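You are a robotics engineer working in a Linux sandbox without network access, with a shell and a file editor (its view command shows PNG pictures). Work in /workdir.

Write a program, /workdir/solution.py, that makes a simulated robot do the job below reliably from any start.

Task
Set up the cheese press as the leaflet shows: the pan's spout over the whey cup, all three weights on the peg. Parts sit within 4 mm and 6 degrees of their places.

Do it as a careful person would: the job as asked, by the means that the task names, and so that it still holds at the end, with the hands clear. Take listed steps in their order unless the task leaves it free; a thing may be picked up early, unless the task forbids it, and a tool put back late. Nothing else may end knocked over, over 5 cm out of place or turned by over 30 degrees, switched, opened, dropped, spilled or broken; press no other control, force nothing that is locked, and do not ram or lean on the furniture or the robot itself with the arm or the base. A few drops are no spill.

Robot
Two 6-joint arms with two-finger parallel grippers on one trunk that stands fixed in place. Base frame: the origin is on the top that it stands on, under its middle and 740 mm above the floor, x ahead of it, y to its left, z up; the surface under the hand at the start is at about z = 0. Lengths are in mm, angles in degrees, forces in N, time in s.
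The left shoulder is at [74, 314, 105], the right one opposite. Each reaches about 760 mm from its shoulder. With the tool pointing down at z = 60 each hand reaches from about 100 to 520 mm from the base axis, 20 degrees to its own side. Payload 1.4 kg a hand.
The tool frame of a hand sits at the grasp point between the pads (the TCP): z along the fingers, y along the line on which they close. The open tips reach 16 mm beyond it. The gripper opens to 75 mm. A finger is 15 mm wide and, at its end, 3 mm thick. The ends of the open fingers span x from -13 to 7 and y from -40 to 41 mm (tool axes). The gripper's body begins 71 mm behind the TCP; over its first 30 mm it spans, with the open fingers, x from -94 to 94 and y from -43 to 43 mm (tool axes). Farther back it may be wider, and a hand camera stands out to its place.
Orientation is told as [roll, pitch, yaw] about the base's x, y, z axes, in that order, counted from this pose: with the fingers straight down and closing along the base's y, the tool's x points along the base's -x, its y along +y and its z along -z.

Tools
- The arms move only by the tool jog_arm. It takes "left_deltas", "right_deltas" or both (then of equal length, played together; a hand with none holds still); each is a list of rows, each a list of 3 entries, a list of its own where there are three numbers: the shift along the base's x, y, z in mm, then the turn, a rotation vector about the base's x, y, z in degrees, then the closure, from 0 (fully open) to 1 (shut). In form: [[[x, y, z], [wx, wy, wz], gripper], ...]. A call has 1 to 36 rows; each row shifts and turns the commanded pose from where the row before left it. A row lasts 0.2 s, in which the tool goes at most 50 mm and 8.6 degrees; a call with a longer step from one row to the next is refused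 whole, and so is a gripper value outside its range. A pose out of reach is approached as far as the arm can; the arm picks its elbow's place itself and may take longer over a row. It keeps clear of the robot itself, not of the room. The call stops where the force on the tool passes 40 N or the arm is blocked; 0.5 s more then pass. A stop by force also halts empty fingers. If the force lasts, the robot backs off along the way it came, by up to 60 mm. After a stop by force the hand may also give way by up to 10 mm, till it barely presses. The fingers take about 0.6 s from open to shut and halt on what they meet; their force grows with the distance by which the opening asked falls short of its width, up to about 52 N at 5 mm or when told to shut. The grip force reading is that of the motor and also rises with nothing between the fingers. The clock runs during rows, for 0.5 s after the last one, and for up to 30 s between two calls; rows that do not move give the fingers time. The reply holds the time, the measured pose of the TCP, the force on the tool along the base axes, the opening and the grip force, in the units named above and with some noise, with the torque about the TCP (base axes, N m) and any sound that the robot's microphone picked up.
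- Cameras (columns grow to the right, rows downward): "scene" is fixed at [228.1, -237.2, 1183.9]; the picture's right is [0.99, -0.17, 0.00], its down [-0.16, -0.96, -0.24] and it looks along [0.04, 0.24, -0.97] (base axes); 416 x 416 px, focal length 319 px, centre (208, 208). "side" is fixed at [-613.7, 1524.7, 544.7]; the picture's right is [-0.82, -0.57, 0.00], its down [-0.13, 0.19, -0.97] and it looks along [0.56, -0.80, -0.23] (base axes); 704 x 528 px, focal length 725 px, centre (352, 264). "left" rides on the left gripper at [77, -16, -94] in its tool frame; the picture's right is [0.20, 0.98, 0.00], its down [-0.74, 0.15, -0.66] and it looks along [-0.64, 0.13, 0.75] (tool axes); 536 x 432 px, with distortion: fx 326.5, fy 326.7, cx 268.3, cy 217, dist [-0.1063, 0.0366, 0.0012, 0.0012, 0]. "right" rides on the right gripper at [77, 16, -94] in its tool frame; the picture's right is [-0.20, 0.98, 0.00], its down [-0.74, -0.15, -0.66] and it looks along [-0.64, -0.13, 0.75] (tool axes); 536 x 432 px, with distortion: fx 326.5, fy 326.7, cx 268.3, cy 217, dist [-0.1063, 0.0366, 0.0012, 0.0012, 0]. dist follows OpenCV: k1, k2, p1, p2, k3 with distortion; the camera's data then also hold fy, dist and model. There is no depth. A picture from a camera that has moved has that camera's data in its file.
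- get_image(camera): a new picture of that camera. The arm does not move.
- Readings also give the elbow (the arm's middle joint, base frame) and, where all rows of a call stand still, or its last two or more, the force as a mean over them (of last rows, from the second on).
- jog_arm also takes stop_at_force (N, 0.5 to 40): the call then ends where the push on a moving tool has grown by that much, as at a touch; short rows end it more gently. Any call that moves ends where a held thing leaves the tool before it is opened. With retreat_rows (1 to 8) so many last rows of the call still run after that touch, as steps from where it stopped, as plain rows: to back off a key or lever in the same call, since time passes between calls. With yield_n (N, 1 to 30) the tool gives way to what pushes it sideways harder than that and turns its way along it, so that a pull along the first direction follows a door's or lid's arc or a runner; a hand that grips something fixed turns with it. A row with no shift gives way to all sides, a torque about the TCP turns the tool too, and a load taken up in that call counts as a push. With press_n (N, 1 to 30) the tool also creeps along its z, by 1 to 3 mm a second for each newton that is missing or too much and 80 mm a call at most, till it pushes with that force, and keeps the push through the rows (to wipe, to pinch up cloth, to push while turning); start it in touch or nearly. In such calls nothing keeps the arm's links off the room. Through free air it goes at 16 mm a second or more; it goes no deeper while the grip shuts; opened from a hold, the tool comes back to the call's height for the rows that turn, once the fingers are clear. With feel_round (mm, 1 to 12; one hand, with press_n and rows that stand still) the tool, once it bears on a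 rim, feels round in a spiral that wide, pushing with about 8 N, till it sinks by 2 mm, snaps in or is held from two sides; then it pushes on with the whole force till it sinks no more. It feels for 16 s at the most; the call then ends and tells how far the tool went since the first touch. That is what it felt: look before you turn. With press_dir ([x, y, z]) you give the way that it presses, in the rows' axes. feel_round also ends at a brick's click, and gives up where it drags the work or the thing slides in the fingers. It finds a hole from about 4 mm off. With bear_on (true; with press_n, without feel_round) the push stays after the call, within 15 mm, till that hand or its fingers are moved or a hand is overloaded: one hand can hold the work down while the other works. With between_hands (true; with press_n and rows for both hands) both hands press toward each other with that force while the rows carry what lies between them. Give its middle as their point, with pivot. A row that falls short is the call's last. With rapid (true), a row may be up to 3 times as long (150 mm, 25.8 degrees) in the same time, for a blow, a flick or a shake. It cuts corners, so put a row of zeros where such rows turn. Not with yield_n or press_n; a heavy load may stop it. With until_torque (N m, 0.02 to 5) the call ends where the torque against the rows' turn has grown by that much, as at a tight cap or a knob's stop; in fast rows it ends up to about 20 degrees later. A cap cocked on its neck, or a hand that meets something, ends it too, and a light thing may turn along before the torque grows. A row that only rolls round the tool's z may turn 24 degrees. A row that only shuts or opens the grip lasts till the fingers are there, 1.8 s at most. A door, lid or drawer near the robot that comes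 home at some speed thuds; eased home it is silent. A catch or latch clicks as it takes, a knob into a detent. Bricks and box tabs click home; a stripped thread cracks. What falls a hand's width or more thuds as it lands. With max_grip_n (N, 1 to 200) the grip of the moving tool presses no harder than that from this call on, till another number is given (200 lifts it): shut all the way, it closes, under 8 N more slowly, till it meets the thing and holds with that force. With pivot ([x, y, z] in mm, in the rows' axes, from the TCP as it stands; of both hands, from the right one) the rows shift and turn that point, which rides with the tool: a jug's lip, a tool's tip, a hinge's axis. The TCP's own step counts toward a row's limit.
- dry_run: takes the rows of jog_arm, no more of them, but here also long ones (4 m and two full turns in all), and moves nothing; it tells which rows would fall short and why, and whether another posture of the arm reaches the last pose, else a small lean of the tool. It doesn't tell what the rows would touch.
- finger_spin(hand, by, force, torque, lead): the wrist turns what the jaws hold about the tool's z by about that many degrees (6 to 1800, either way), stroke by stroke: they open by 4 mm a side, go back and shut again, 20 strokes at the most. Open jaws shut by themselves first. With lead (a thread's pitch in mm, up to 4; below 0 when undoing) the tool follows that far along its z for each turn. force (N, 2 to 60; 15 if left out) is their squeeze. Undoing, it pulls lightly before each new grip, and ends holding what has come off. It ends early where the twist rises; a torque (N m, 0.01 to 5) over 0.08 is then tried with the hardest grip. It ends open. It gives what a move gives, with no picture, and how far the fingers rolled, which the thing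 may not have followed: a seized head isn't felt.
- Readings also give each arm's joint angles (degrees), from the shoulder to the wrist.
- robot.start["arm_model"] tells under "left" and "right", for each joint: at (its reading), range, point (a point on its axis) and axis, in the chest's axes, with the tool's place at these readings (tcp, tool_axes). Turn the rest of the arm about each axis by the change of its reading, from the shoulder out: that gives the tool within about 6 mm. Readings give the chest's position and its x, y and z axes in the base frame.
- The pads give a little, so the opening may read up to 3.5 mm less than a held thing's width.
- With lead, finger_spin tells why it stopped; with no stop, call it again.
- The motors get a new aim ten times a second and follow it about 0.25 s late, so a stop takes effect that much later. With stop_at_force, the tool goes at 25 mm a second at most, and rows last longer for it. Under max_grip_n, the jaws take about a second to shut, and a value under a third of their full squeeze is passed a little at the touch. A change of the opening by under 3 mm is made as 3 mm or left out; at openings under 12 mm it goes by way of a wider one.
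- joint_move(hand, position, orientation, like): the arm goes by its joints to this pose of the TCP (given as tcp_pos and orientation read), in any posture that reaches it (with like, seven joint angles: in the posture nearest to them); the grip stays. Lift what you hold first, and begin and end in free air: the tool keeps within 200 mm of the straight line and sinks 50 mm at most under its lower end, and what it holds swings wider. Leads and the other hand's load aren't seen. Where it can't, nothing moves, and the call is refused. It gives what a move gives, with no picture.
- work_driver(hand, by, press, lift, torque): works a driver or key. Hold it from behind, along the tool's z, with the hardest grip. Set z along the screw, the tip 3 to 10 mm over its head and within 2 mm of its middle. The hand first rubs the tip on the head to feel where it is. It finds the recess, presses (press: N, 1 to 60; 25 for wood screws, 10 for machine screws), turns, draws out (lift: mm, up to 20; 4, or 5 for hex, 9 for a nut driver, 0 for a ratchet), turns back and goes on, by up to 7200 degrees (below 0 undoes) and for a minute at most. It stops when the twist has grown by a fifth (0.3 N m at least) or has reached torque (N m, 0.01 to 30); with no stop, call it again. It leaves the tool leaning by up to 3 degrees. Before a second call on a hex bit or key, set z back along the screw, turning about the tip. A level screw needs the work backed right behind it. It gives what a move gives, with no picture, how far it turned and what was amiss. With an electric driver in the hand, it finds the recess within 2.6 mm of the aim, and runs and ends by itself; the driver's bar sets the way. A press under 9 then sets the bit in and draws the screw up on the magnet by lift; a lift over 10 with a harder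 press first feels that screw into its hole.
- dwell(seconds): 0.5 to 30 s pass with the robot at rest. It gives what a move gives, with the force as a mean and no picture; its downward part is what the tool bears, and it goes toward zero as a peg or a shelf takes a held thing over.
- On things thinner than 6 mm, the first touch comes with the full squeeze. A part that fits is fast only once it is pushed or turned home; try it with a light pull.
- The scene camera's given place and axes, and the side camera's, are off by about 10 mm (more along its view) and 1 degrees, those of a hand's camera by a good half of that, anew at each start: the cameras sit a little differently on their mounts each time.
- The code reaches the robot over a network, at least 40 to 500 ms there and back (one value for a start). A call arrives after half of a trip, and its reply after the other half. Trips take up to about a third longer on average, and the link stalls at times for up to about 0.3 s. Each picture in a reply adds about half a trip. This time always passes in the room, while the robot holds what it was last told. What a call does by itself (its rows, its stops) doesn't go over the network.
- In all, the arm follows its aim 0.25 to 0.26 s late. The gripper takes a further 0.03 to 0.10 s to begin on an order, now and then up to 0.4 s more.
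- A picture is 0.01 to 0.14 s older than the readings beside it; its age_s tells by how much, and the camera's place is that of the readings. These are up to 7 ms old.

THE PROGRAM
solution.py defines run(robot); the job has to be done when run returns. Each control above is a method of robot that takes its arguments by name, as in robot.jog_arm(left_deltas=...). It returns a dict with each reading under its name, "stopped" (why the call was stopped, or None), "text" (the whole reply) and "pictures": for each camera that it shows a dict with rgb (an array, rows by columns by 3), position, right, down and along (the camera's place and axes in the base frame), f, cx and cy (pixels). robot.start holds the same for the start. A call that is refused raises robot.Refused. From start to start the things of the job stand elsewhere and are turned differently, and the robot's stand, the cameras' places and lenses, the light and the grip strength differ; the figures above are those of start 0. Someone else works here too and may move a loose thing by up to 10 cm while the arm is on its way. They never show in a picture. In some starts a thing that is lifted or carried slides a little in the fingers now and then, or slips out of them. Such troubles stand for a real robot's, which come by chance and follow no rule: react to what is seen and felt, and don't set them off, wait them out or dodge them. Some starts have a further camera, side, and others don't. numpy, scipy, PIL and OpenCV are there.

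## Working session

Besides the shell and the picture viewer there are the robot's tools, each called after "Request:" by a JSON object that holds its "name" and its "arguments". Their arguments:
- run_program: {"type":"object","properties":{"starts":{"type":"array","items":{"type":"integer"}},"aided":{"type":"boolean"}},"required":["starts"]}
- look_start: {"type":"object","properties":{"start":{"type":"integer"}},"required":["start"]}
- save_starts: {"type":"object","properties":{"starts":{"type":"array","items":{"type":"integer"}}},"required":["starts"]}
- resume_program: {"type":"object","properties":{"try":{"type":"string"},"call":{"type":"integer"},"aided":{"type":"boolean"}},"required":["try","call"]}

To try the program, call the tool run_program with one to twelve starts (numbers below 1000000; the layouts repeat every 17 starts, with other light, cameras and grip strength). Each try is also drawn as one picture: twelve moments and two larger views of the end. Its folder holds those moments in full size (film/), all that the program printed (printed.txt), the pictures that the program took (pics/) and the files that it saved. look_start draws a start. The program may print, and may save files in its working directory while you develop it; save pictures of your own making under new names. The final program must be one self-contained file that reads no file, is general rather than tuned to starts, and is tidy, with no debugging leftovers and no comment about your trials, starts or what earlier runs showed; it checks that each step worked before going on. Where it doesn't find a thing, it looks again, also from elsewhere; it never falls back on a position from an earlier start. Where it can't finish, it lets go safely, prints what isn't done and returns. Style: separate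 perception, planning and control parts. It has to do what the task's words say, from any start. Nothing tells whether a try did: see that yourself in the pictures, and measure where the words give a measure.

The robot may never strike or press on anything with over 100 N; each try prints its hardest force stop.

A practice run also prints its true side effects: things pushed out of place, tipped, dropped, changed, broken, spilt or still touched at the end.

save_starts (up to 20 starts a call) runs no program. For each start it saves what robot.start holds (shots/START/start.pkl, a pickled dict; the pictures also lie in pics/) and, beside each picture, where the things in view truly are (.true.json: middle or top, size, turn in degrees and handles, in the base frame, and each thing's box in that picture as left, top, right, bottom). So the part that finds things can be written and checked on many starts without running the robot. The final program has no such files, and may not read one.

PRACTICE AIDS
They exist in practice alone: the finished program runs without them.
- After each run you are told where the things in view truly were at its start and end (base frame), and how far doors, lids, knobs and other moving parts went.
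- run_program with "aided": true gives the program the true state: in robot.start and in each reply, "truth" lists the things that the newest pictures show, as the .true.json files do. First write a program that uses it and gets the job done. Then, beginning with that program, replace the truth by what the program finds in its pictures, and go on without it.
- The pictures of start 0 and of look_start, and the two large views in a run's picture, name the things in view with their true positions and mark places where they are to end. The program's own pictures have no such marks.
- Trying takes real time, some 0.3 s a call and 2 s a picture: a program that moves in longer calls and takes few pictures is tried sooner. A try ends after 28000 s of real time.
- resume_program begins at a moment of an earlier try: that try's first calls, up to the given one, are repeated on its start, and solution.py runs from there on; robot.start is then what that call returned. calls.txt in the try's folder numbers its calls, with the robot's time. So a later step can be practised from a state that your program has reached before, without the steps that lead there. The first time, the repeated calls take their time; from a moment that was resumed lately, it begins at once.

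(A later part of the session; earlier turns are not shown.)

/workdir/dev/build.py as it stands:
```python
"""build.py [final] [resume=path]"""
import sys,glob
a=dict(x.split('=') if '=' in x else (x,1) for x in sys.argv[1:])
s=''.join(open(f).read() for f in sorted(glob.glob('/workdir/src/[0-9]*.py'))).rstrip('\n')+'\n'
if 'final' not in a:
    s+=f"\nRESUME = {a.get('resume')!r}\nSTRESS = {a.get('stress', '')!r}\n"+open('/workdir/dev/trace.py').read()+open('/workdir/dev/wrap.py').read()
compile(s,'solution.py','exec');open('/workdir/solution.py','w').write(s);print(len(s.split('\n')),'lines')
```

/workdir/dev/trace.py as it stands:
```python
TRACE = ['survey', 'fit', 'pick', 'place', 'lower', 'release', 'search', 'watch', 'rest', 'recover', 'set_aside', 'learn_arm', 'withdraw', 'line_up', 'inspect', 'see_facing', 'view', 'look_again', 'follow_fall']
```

```bash
cd /workdir && cat src/7_planning.py
```

```text
# ======================================================================================
# Planning: grasps, viewpoints and routes, all in the arms' true joint angles
# ======================================================================================

BOARD = 8
FAR = 60
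APPROACH = 65
RETREAT = 45
HOVER = 11
ARMS_APART = 40
PARKED = 125

# Zones to keep out of: the far side of the table with the leaflet and the basin, and the robot's own stand.
LEAFLET = Shape([Hull([(x, y, z) for x, z in ((508, 0), (760, 0), (640, 270), (760, 270)) for y in (-300, 300)])])
BASIN = Shape([Box((497, 760), (-660, -180), (0, 90))])
POLE = Shape([Tube(50, 0, 900)])
COLUMNS = [Shape([Tube(50, 0, 150, x=60, y=y), Box((20, 100), (y - 105, y + 105), (0, 20))]) for y in (300, -300)]


class Trouble(Exception):
    """A step can't go on as it was planned."""


class OutOfReach(Trouble):
    """A move was not begun, as the arm would not get there."""


def carry_balls(poses, balls):
    centres = carry(poses, balls[:, :3])
    return np.concatenate([centres, np.broadcast_to(balls[:, 3:], centres.shape[:-1] + (1,))], -1)


def shape_gap(shape, pose, balls):
    """The least distance of each set of balls from a shape, up to FAR."""
    local = carry(inverse(pose), balls[..., :3])
    beyond = np.maximum(np.abs(local - shape.middle) - shape.half, 0)
    near = (beyond ** 2).sum(-1) < (FAR + balls[..., 3]) ** 2
    gaps = np.full(near.shape, float(FAR))
    gaps[near] = shape.distance(local[near]) - balls[..., 3][near]
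    return gaps.min(-1)


def arm_balls(limb, joints, width):
    """The balls of the gripper (fingers first) and those of the links, at each of the joint angles."""
    links = limb.kinematics.links(joints)
    gripper = carry_balls(links[-1], np.r_[finger_balls(width), palm_balls(limb.camera.local)])
    return gripper, np.concatenate([carry_balls(links[i], balls) for i, balls in LINK_BALLS], -2), links


class Space:
    """The room as one arm finds it: with its load, with or without the other arm.

    While a thing's place is not known, the floor is raised to that thing's height.
    """

    def __init__(self, world, limb, width=None, ignore=(), loaded=True, other_at=None):
        self.limb, self.solve = limb, limb.kinematics.solve
        self.width = limb.width if width is None else width
        self.held = world.held_by(limb) if loaded else None
        self.obstacles = [(shape, np.eye(4)) for shape in (LEAFLET, BASIN, POLE)]
        self.obstacles += [(thing.shape, thing.pose()) for thing in world.located()
                           if thing not in ignore and thing.parent is not limb]
        astray = [thing for thing in world.things if thing.in_doubt or not thing.located]
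        self.floor = max([2 * thing.shape.half[2] + BOARD for thing in astray], default=0)
        self.others = None
        if other_at is not None:
            other = world.other(limb)
            gripper, links, _ = arm_balls(other, np.reshape(other_at, (-1, 6)), other.width)
            self.others = np.concatenate([gripper[:, ::3], links], 1).reshape(-1, 4)

    def leeway(self, joints):
        """How far the joints are from their stops."""
        readings = joints - self.limb.errors[0]
        return np.nan_to_num(np.minimum(readings - JOINT_LOW, JOINT_HIGH - readings).min(-1), nan=-99)

    def gaps(self, joints):
        """The least distance to each obstacle, at each of the joint angles."""
        hand, arm, links = arm_balls(self.limb, joints, self.width)
        lows = hand[..., 2] - hand[..., 3] - BOARD * (np.arange(hand.shape[1]) >= FINGER_BALLS)
        if self.held:
            load = carry_balls(links[-1] @ self.held.local, self.held.shape.balls())
            hand, lows = np.concatenate([hand, load], 1), np.c_[lows, load[..., 2] - load[..., 3]]
        whole = np.concatenate([hand, arm], 1)
        upper_arm = LINK_SOLIDS[0][1].distance(carry(inverse(links[1]), hand[..., :3])) - hand[..., 3]
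        gaps = [lows.min(1) - self.floor, upper_arm.min(1) - 8]
        gaps += [shape_gap(column, np.eye(4), hand) - 8 for column in COLUMNS]
        gaps += [shape_gap(shape, pose, whole) for shape, pose in self.obstacles]
        if self.others is not None:
            distance, index = KDTree(self.others[:, :3]).query(whole[..., :3], distance_upper_bound=190)
            gaps.append((distance - np.r_[self.others[:, 3], 0][index] - whole[..., 3] - ARMS_APART).min(1))
        return np.minimum(np.array(gaps).T, FAR)

    def rate(self, stations, least=1.5, comfort=20):
        """How good each column of tool poses is for the arm; minus infinity where it won't do."""
        joints = self.solve(stations)
        leeway, value = self.leeway(joints).min(0), np.full(stations.shape[1], -np.inf)
        able = leeway > 3
        if able.any():
            joints = joints[:, able]
            gaps = np.min([self.gaps(station) for station in joints], axis=0)
            crowding = (np.maximum(1 - gaps / comfort, 0) ** 2).sum(1)
            twisting = ((joints[0, :, 4] - 90) / 70) ** 2 + (joints[0, :, 5] / 170) ** 2
            stretching = np.maximum(1 - (joints[..., 2].min(0) - JOINT_LOW[2]) / 25, 0)
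            worth = np.minimum(leeway[able], 10) / 10 - crowding - twisting - stretching
            value[able] = np.where(gaps.min(1) > least, worth, -np.inf)
        return value


def hand_pose(place, heading, lean):
    """The tool facing a heading, its fingers leaning forward from straight down."""
    return frame(place) @ turn('z', heading) @ turn('y', -np.asarray(lean)) @ FINGERS_DOWN


def beside_shoulder(limb, swing, grasp=None):
    """A pose of rest, facing away from the shoulder, with any load upright. The swing counts outward."""
    heading, back = swing * limb.kinematics.side, np.interp(swing, (60, PARKED), (0, 1))
    spoke = frame(limb.kinematics.shoulder * (1, 1, 0)) @ turn('z', heading)
    if grasp is None:
        return spoke @ hand_pose((210 + 80 * back, 0, 215 - 15 * back), 0, 25 - 10 * back)
    upright = turn('z', 90 - bearing(grasp[:3, 1])) @ grasp
    return spoke @ frame((300, 0, 110 + grasp[2, 3]), upright[:3, :3])


def grasps_of(kind, limb):
    """Tool poses in the part's frame, by manner of grip and by heading, and their worth."""
    grip = kind.grip
    height, lean, aside = mesh(grip.heights, grip.leans, grip.aside).T
    grasps = turn('z', grip.headings) @ hand_pose(np.c_[0 * aside, aside, height], 0, lean)[:, None]
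    way_in = grasps @ shift(z=-np.array([0, 15, 30]))[:, None, None]
    finger_gap, palm_gap = (shape_gap(kind.shape, np.eye(4), carry_balls(way_in, balls)).min(0)
                            for balls in (finger_balls(grip.opening), palm_balls(limb.camera.local)))
    worth = -(.004 * lean + .002 * (height - grip.heights[0]))[:, None] - np.maximum(1 - palm_gap / 14, 0)
    worth[(finger_gap <= 0) | (palm_gap <= 6)] = -np.inf
    usable = np.isfinite(worth).any(1)
    return grasps[usable], worth[usable]


def rate_picks(world, limb, thing, pose, grasps, lift):
    """How well each grasp takes the thing from a pose; grasps like one that has failed count less."""
    tools = pose @ grasps.reshape(-1, 4, 4)
    stations = np.array([tools, tools @ shift(z=-APPROACH / 2), tools @ shift(z=-APPROACH), shift(z=lift) @ tools])
    space = Space(world, limb, thing.kind.grip.opening, [thing], loaded=False)
    values = space.rate(stations)
    for tool in thing.spoilt:
        values -= 1.5 * np.exp(-(norm((tools - tool) * (60, 60, 60, 1), axis=(1, 2)) / 40) ** 2)
    return values.reshape(grasps.shape[:-2])


def standoff(goal, entry):
    """The height over its goal to which a thing is carried before it is lined up."""
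    return max(entry + HOVER + 4, 68 - goal[2, 3])


def rate_places(world, limb, thing, goal, grasps, entry, least=1.5):
    """How well each grasp lowers the thing on to its goal and draws back from it."""
    flat = grasps.reshape(-1, 4, 4)
    stations = [goal @ shift(z=height) @ flat for height in (0, entry / 2, standoff(goal, entry))]
    stations = np.array(stations + [goal @ flat @ shift(z=-RETREAT)])
    space = Space(world, limb, release_width(thing.kind), [thing], loaded=False)
    return space.rate(stations, least).reshape(grasps.shape[:-2])


def release_width(kind):
    return min(kind.grip.width + 16, OPENING)


def pair_up(kind, picks, places):
    """The worth of each grasp at the pick, given the best way in which it can be put down."""
    if kind.period == 0:
        places = places.max(1, keepdims=True)
    elif kind.period == 180:
        places = np.maximum(places, np.roll(places, places.shape[1] // 2, 1))
    return picks + places


Move = namedtuple('Move', 'value limb grasp goal entry')
Load = namedtuple('Load', 'shape local')
Ways = namedtuple('Ways', 'grasps worth picks places')


def plan_move(world, thing, lift, goal, entry, favour=None):
    """The best arm and grasp to take a thing to its goal, or to a stopover from which it gets there."""
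    kind, pose, arms = thing.kind, thing.pose(), {}
    for limb in world.limbs.values():
        grasps, worth = grasps_of(kind, limb)
        picks = rate_picks(world, limb, thing, pose, grasps, lift) + worth
        if limb is favour:
            away = (pose @ grasps @ shift(z=-APPROACH) - limb.pose()) * (60, 60, 60, 1)
            picks -= norm(away, axis=(2, 3)) / 150 - .5
        arms[limb] = Ways(grasps, worth, picks, rate_places(world, limb, thing, goal, grasps, entry))

    def moves_of(limb, places, goal, entry):
        """The best move for each manner of grip, best first."""
        values = pair_up(kind, arms[limb].picks, places)
        return ranked(Move(row.max(), limb, grasps[row.argmax()], goal, entry)
                      for grasps, row in zip(arms[limb].grasps, values))

    def first_open(moves):
        return next((move for move in ranked(moves)[:5]
                     if can_carry(world, thing, move, shift(z=lift) @ pose @ move.grasp)), None)

    direct = [move for limb, ways in arms.items() for move in moves_of(limb, ways.places, goal, entry)[:3]]
    best = first_open(direct)
    if best and best.value > -1:
        return best
    takers = [limb for limb, ways in arms.items() if np.isfinite(ways.picks).any()]
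    finishers = {limb: ways for limb, ways in arms.items() if np.isfinite(ways.places).any()}
    relays = []
    for stop in stopovers(world, thing) if takers and finishers else ():
        onward = max(pair_up(kind, rate_picks(world, limb, thing, stop, ways.grasps, lift) + ways.worth,
                             ways.places).max() for limb, ways in finishers.items())
        for limb in takers if onward - 1.2 > (best.value if best else -np.inf) else ():
            places = rate_places(world, limb, thing, stop, arms[limb].grasps, BOARD)
            relays += [move._replace(value=min(move.value, onward) - 1.2)
                       for move in moves_of(limb, places, stop, BOARD)[:1]]
    moves = ranked(filter(None, (best, first_open(relays)))) or ranked(direct + relays)
    if not moves:
        raise Trouble(f'no grasp takes the {kind.name} to its place')
    return moves[0]


def ranked(moves):
    return sorted((move for move in moves if np.isfinite(move.value)), key=lambda move: -move.value)


def can_carry(world, thing, move, start):
    """Whether a route leads from the start, a pose of the tool, to over the move's goal."""
    space = Space(world, move.limb, thing.kind.grip.width, [thing], loaded=False)
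    space.held = Load(thing.shape, inverse(move.grasp))
    try:
        turned = plan_placing(world, move.limb, thing, move.grasp, move.goal, move.entry)
        end = move.goal @ shift(z=standoff(move.goal, move.entry)) @ turned @ move.grasp
        plan_route(space, *space.solve(np.array([start, end])), world.random)
    except Trouble:
        return False
    return True


def stopovers(world, thing):
    """Poses at which the thing can be set down to be gripped anew: on the bare table, or where others stood."""
    if thing.kind is POST:
        return []
    turns = turn('z', np.arange(0, thing.kind.period or 1, 45))
    obstacles = [(other.shape, other.pose()) for other in world.located() if other is not thing]
    obstacles += [(shape, np.eye(4)) for shape in [LEAFLET, BASIN, POLE] + COLUMNS]

    def choose(places, count):
        poses = (frame(places)[:, None] @ turns).reshape(-1, 4, 4)
        balls, chosen = carry_balls(poses, thing.shape.balls()), []
        room = np.min([shape_gap(shape, pose, balls) for shape, pose in obstacles], axis=0)
        overhang = KDTree(places[:, :2]).query(balls[..., :2])[0].max(1)
        for i in np.argsort(overhang - room + norm(poses[:, :2, 3] - (280, 0), axis=1) / 10):
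            apart = (norm((poses[i] - pose) * (100, 100, 0, 1)) > 60 for pose in chosen)
            if len(chosen) < count and room[i] > 20 and all(apart):
                chosen.append(poses[i])
        return chosen

    vacated = np.array([place for place, radius in world.vacated if radius >= thing.shape.half[1]])
    return [pose for places in (world.bare_places, vacated) if len(places)
            for pose in choose(places, 6 + 2 * len(turns))]


def plan_placing(world, limb, thing, grasp, goal, entry):
    """The turn of the thing on its goal, as far as the part allows one, that suits the arm best."""
    turns = turn('z', np.arange(0, 360, thing.kind.period or 5))
    values = rate_places(world, limb, thing, goal, turns @ grasp, entry, -1.5)
    if not np.isfinite(values.max()):
        raise Trouble(f'the {thing.kind.name} lies badly in the hand')
    return turns[values.argmax()]


def plan_stopover(world, thing):
    """A good place to put the held thing down, or else where it was taken from."""
    limb, grasp = thing.parent, inverse(thing.local)
    grasps = turn('z', np.arange(0, 360, thing.kind.period or 10)) @ grasp
    moves = ranked(Move(rate_places(world, limb, thing, stop, grasps, BOARD, -1.5).max() + world.random.uniform(0, 1.5),
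                        limb, grasp, stop, BOARD) for stop in stopovers(world, thing))
    return next((move.goal for move in moves[:8] if can_carry(world, thing, move, limb.pose())), thing.home)


def plan_rest(world, limb, swings):
    """Joint angles beside the shoulder at which the arm is clear; earlier swings are preferred."""
    space = Space(world, limb, other_at=world.other(limb).joints())
    poses = np.array([beside_shoulder(limb, swing, space.held and inverse(space.held.local)) for swing in swings])
    poses = shift(z=max(space.floor - 135, 0)) @ poses
    values = space.rate(poses[None], 10, 50) - .1 * np.arange(len(poses))
    if not np.isfinite(values.max()):
        raise OutOfReach('no place to rest')
    return space.solve(poses[values.argmax()])


def spread(doubt):
    """The greatest standard deviation sideways."""
    return np.sqrt(np.linalg.eigvalsh(doubt[:2, :2])[-1])


def plan_views(world, limb, points, other_at, least=25, unlike=(), distance=230, doubt=None, steep=.45):
    """Joint angles, best first, from which the hand's camera sees the points.

    Views are preferred that are steep enough (a sine), unlike earlier ones, and across the doubt about a place.
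    """
    space, target = Space(world, limb, OPENING, other_at=other_at), points.mean(0)
    joints = world.random.uniform((-70, -45, 34, -82, 28, -112), (85, 75, 140, 82, 152, 112), (120000, 6))
    joints = np.r_[[limb.joints()], joints + limb.errors[0]]
    tools = limb.kinematics.tool(joints)
    cameras = tools @ limb.camera.local
    seen, offset = carry(inverse(cameras), target[None])[:, 0], cameras[:, :3, 3] - target
    aside, far = norm(seen[:, :2] / np.maximum(seen[:, 2:], 1) - (0, -.25), axis=1), norm(offset, axis=1)
    value = -np.abs(far - distance) / 300 - aside - 2 * np.maximum(steep - offset[:, 2] / far, 0)
    value -= norm(joints - limb.joints(), axis=1) / 400
    for earlier in unlike:
        value += np.minimum(norm(joints - earlier, axis=1), 70) / 70
    if doubt is not None:
        left = (offset[:, :2] ** 2).sum(1) / (offset @ np.linalg.inv(doubt) * offset).sum(1)
        value -= 1.5 * np.sqrt(left) / spread(doubt)
    framing = np.flatnonzero((aside < .5) & (tools[:, 2, 3] > 70) & (tools[:, 2, 2] < -.2))
    views = []
    for batch in np.array_split(framing[np.argsort(-value[framing])], len(framing) // 200 + 1):
        rating = space.rate(tools[None, batch], least, least + 15)
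        for i, rated in list(zip(batch[rating > -np.inf], rating[rating > -np.inf]))[:25]:
            share = world.share_seen(limb, tools[i], points)
            views += [(value[i] + .3 * rated + 2.5 * share, i)] * int(share > .15)
        if len(views) >= 15:
            break
    return [joints[i] for _, i in sorted(views, reverse=True)]


def plan_route(space, start, goal, random, wanted=28):
    """Joint angles through which straight joint moves lead from start to goal, keeping their distance."""
    tool, ends = space.limb.kinematics.tool, np.array([start, goal])
    end_places, end_gaps = tool(ends)[:, :3, 3], space.gaps(ends)
    end_gaps = np.minimum(end_gaps, np.maximum(end_gaps.min(1, keepdims=True), 4))
    slant = max(10, tilt(tool(ends) @ space.held.local).max() + 3) if space.held else 0

    def passable(joints):
        tools = tool(joints)
        ramps = end_gaps - 1.5 + .3 * norm(tools[:, None, :3, 3] - end_places, axis=2, keepdims=True)
        level = tilt(tools @ space.held.local) < slant if space.held else True
        return (space.gaps(joints) > np.minimum(ramps.min(1), gap)).all(1) & level

    def advance(a, b):
        """Gives b if the way there is clear, and else a point well short of the obstacle."""
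        steps = np.linspace(a, b, int(norm(b - a) / 2) + 2)
        for first in range(1, len(steps), 16):
            free = passable(steps[first:first + 16])
            if not free.all():
                return steps[int(.7 * (first + free.argmin() - 1))]
        return b

    for gap in wanted * np.array([1, .6, .3]):
        if advance(start, goal) is goal:
            return ends
        vias = via_points(space, ends, random)
        route = grow_trees(ends, vias[passable(vias)], advance)
        if route:
            return straighten(route, advance)
    raise OutOfReach('no route')


def effort(step):
    """The length of a joint move, in which the wrist counts less."""
    return norm(step * (1, 1, 1, .5, .4, .4), axis=-1)


def via_points(space, ends, random, count=400):
    """Joint angles above and around the direct way, with the load upright; mostly the nearer ones first."""
    kinematics = space.limb.kinematics
    share = np.clip(random.uniform(-.3, 1.3, (count, 1)), 0, 1)
    tools = kinematics.tool(ends[0] + share * (ends[1] - ends[0]))
    radial, size = bearing(tools[:, :3, 3] - kinematics.shoulder), random.uniform(.1, 1, count)
    moves = turn('z', radial) @ shift(*(size * random.uniform((-300, -130, -20), (70, 130, 300), (count, 3)).T))
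    if space.held:
        grip = space.held.local
        axes = turn('z', bearing((tools @ grip)[:, :3, 1]) - 90 + size * random.normal(0, 25, count)) @ inverse(grip)
    else:
        axes = turn('z', radial) @ turn('y', -size * random.uniform(-15, 45, count)) @ turn('z', -radial) @ tools
    joints = space.solve(frame(tools[:, :3, 3] + moves[:, :3, 3], axes[:, :3, :3]))
    joints = np.r_[ends[1:], joints[space.leeway(joints) > 3]]
    detour = effort(joints - ends[:, None]).sum(0)
    return joints[np.argsort(detour + random.exponential(80, len(joints)))]


def grow_trees(ends, vias, advance):
    """Grows branches from both ends toward the via points and toward each other, until two meet."""
    trees = [[[end]] for end in ends]
    for count, target in enumerate(vias[:130]):
        grown = {}
        for side in (count % 2, 1 - count % 2):
            branch = min(trees[side], key=lambda branch: effort(branch[-1] - target))
            target = advance(branch[-1], target)
            grown[side] = branch + [target]
            trees[side].append(grown[side])
        if grown[0][-1] is grown[1][-1]:
            return grown[0] + grown[1][-2::-1]
    return None


def straighten(route, advance):
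    """Leaves out the corners that a route can do without."""
    kept = [route[0]]
    while len(route) > 1:
        skip = next(i for i in range(len(route) - 1, 0, -1) if i == 1 or advance(route[0], route[i]) is route[i])
        route = route[skip:]
        kept.append(route[0])
    return np.array(kept)
```

```bash
cd /workdir && cat src/8_control.py; cat dev/score.py; cat tmp/b025.txt | head -3
```

```text
# ======================================================================================
# Control: the soft joints are led past their friction and their sag
# ======================================================================================

FRICTION = np.array([.25, .6, .52, .65, .5, .42])
STIFFNESS = np.array([1.4, 1.4, 1.4, .25, .25, .25])
CLOSE_ENOUGH = np.array([.04, .04, .04, .1, .1, .15])
Pace = namedtuple('Pace', 'shift turn')
LIMIT, FAST, LADEN, SLOW, CREEP = Pace(47, 8.1), Pace(40, 7), Pace(26, 5), Pace(12, 3), Pace(4, 1.5)


class Stopped(Trouble):
    """The robot ended a move early."""


class Hand:
    """Drives one arm and its gripper. Paths and poses are true ones, not readings."""

    def __init__(self, robot, name, limb):
        self.robot, self.name, self.limb, self.kinematics = robot, name, limb, limb.kinematics
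        self.command, self.closure, self.push = limb.readings.copy(), 0., ()
        self.bias, self.empty_bias, self.friction = np.zeros(6), np.zeros(6), FRICTION.copy()

    def send(self, commands, **options):
        """Plays commanded joint angles, one to a row; a step that is too long for a row is split."""
        path = np.r_[[self.command], commands]
        commands = np.concatenate([np.linspace(a, b, int(rows) + 2)[1:]
                                   for a, b, rows in zip(path, path[1:], self.strides(path, LIMIT))])
        for first in range(0, len(commands), 36):
            chunk = np.r_[[self.command], commands[first:first + 36]]
            reply = self.jog(self.kinematics.tool(chunk), options)
            self.command = chunk[-1]
            self.limb.read(read_tool(reply, self.name))
            self.limb.width = reply[self.name + '_grip_width']
            if reply['stopped'] or 'out of reach' in reply['text']:
                self.command, self.bias = self.limb.readings - self.sag(self.limb.readings), np.zeros(6)
                raise Stopped(f"the {self.name} arm stopped: {reply['stopped'] or 'out of reach'}")

    def jog(self, poses, options):
        """One call of the robot through commanded tool poses, after a dry run."""
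        steps = np.diff(poses[:, :3, 3], axis=0)
        turns = Rotation.from_matrix((poses[1:] @ inverse(poses[:-1]))[:, :3, :3]).as_rotvec(degrees=True)
        deltas = {self.name + '_deltas': [[list(step), list(spun), self.closure] for step, spun in zip(steps, turns)]}
        try:
            if steps.any() and 'fall short' in self.robot.dry_run(**deltas)['text']:
                raise OutOfReach(f'the {self.name} arm can not get there')
            return self.robot.jog_arm(**deltas, **options)
        except self.robot.Refused as refusal:
            raise OutOfReach(f'the {self.name} arm refused: {refusal}') from refusal

    def strides(self, path, pace):
        """How many rows each step of a path takes."""
        steps = np.diff(self.kinematics.tool(path), axis=0)
        turns = norm(steps[:, :3, :3], axis=(1, 2)) / (np.sqrt(2) * DEG)
        return np.maximum(norm(steps[:, :3, 3], axis=1) / pace.shift, turns / pace.turn)

    def sag(self, joints):
        """How far the joints give under the load."""
        return self.kinematics.torques(joints, self.limb.load + self.push) / STIFFNESS

    def timed(self, path, pace):
        """A path cut into rows that start and end gently."""
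        fine = np.concatenate([np.linspace(a, b, int(norm(b - a) / 2) + 2)[1:] for a, b in zip(path, path[1:])])
        fine = np.r_[path[:1], fine]
        length = np.r_[0, np.cumsum(self.strides(fine, pace) + 1e-9)]
        for count in range(1, 1000):
            speeds = np.minimum(1, np.minimum(np.arange(1, count + 1) / 2.5, np.arange(count, 0, -1) ** 1.5 / 5))
            if speeds.sum() >= length[-1]:
                break
        marks = np.cumsum(speeds) * length[-1] / speeds.sum()
        return np.array([np.interp(marks, length, column) for column in fine.T]).T

    def follow(self, path, pace, free=True):
        """Leads the joints along a path. In free air, what they miss at its end teaches their friction."""
        limb, before = self.limb, self.limb.readings
        start = limb.joints()
        anchor, way, commands = start - limb.error(before), np.zeros(6), []
        for joints in self.timed(np.r_[[start], path], pace):
            target = joints - limb.error(joints - limb.errors[0])
            moving = np.abs(target - anchor) > CLOSE_ENOUGH
            way, anchor = np.where(moving, np.sign(target - anchor), way), np.where(moving, target, anchor)
            commands.append(target - self.sag(target) + self.bias + way * self.friction)
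        self.send(np.array(commands + commands[-1:]))
        if free:
            missed = np.clip(target - limb.readings, -1.5, 1.5)
            stuck = (way != 0) & ((limb.readings - before) * way < CLOSE_ENOUGH / 2)
            missed = np.where(stuck, way * np.maximum(missed * way, .1), missed)
            self.bias += .4 * missed
            friction = .9 * self.friction + .1 * FRICTION + .25 * way * missed
            self.friction = np.clip(friction, .2 * FRICTION, 2 * FRICTION)

    def line(self, start, end):
        """Joint angles along the straight way between two tool poses."""
        twist = to_twist(inverse(start) @ end)
        shares = np.linspace(0, 1, int(norm(twist) / 10) + 2)[:, None]
        path = self.kinematics.solve(start @ from_twist(shares * twist))
        readings = path[1:] - self.limb.errors[0]
        if not ((readings > JOINT_LOW - .01) & (readings < JOINT_HIGH + .01)).all():
            raise OutOfReach(f'the {self.name} arm can not get there')
        return path

    def glide(self, tool, pace=SLOW, free=True):
        self.follow(self.line(self.limb.pose(), tool)[1:], pace, free)

    def miss(self, tool, point):
        """How far a point of the tool frame is from where the tool pose would have it."""
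        return (carry(tool, point[None]) - carry(self.limb.pose(), point[None]))[0]

    def settle(self, tool, point=np.zeros(3), across=1., along=1.5, tries=7):
        """Corrects until the point is where the tool pose wants it. Returns whether it got there."""
        bias, before = self.bias.copy(), np.inf
        for attempt in range(tries + 1):
            miss, turned = self.miss(tool, point), norm(to_twist(inverse(tool) @ self.limb.pose())[3:])
            if norm(miss[:2]) < across and abs(miss[2]) < along and turned < 1:
                return True
            if norm(miss) > max(18, .7 * before):
                self.bias = bias
                self.glide(self.limb.pose(), free=False)
                raise Stopped(f'the {self.name} arm is held up')
            if attempt < tries:
                self.glide(tool)
            before = norm(miss)
        return False

    def press(self, tool, push=0, wiggle=0):
        """Goes to a pose in touch with the work, pushing the load down (N) and circling (mm) if asked."""
        load = self.limb.load
        circle = [shift(*point) @ tool for point in ring(wiggle, 0, 6)] if wiggle else []
        path = np.r_[self.line(self.limb.pose(), tool)[1:], self.kinematics.solve(np.array(circle + [tool]))]
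        self.push = tuple((link, place, -push / 9.81) for link, place, _ in load)
        try:
            self.follow(path, SLOW if tool[2, 3] > self.limb.pose()[2, 3] + 20 else CREEP, False)
        finally:
            self.push = ()

    def sink(self):
        """Goes straight down until the load bears on something."""
        height = np.inf
        while height - self.limb.pose()[2, 3] > 2:
            height = self.limb.pose()[2, 3]
            self.press(shift(z=-10) @ self.limb.pose())

    def open(self, width):
        self.closure = 1 - width / OPENING
        if abs(width - self.limb.width) > 1.5:
            self.send(np.array([self.command] * 2))

    def wait(self):
        self.send(np.array([self.command] * 4))

    def holds(self, width):
        """Whether the shut fingers stand as far apart as a thing of this width keeps them."""
        return max(width - 5, 1.2) < self.limb.width < width + 4

    def unload(self):
        """Stops bearing the load, so that the hand stays put when it opens."""
        tool = self.limb.pose()
        self.limb.load, self.bias = (), (self.bias + self.empty_bias) / 2
        self.glide(tool, free=False)

    def shut(self, force):
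        self.closure, self.empty_bias = 1., self.bias.copy()
        self.send(np.array([self.command] * 3), max_grip_n=force)


"""score.py file : rows 'start | base x y yaw | 4 posts | cup | pan x y yaw | mould follower block | plate x y yaw | 3 weights'"""
import sys,numpy as np
R=lambda a:np.array([[np.cos(a),-np.sin(a)],[np.sin(a),np.cos(a)]])
for l in open(sys.argv[1]):
    f=[np.array(x.split(),float) for x in l.split('|')];b=f[1];r=R(np.radians(b[2]));ax=b[:2]-r@(36.5,0)
    loc=lambda p:(np.reshape(p,(-1,2))-ax)@r
    n=lambda v:np.linalg.norm(v,axis=-1)
    d=dict(posts=n(abs(loc(f[2]))-(72,62)),cup=n(loc(f[3])-(128,0)),pan=n(loc(f[4][:2]-R(np.radians(f[4][2]))@(26.5,0))),stack=n(loc(f[5])),plate=n(loc(f[6][:2])),weights=n(loc(f[7])))
    print(int(f[0][0]),*(f"{k} {v.max():.1f}" for k,v in d.items()),f"| on peg {n(f[7].reshape(-1,2)-f[6][:2]).max():.1f} | pan yaw {(f[4][2]-b[2]+180)%360-180:.0f} plate yaw {(f[6][2]-b[2]+90)%180-90:.0f}",'<<<' if max(v.max() for v in d.values())>3.5 else '')
1001|326 71 -103|290 190 258 49 410 163 378 22|307 -18|327 80 -103|335 107 335 106 336 106|334 105 -103|333 106 335 105 335 104
1002|246 102 -122|252 227 175 106 357 161 280 39|197 24|251 111 -123|266 133 266 135 265 134|264 135 58|263 136 263 136 264 137
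1003|297 138 -8|198 214 182 91 341 195 324 72|388 125|288 139 -7|261 144 260 144 260 143|261 142 172|261 143 262 143 260 143
```

```bash
cd /workdir && python3 dev/build.py final && python3 dev/lint.py; rm -rf tmp/src_028 && cp -r src tmp/src_028 && cp solution.py tmp/final_028.py && grep -n "open(\|truth\|pickle\|print(" solution.py
```

```text
2286 lines
unused def run
[(1707, 'def open(self, width):'), (1890, 'self.hands[limb].open(OPENING)'), (2280, "print(f'Stopped: {trouble}.')"), (2283, "print('Not in place:', ', '.join(thing.kind.name for thing, _ in job.t"), (2285, "print('The cheese press is set up.')")]
1357:    def first_open(moves):
1362:    best = first_open(direct)
1375:    moves = ranked(filter(None, (best, first_open(relays)))) or ranked(direct + relays)
1707:    def open(self, width):
1890:            self.hands[limb].open(OPENING)
1995:            hand.open(grip.opening)
2003:            hand.open(grip.opening)
2159:        hand.open(release_width(thing.kind))
2235:            hand.open(thing.kind.grip.opening)
2280:        print(f'Stopped: {trouble}.')
2283:        print('Not in place:', ', '.join(thing.kind.name for thing, _ in job.todo) or 'all parts')
2285:        print('The cheese press is set up.')
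```

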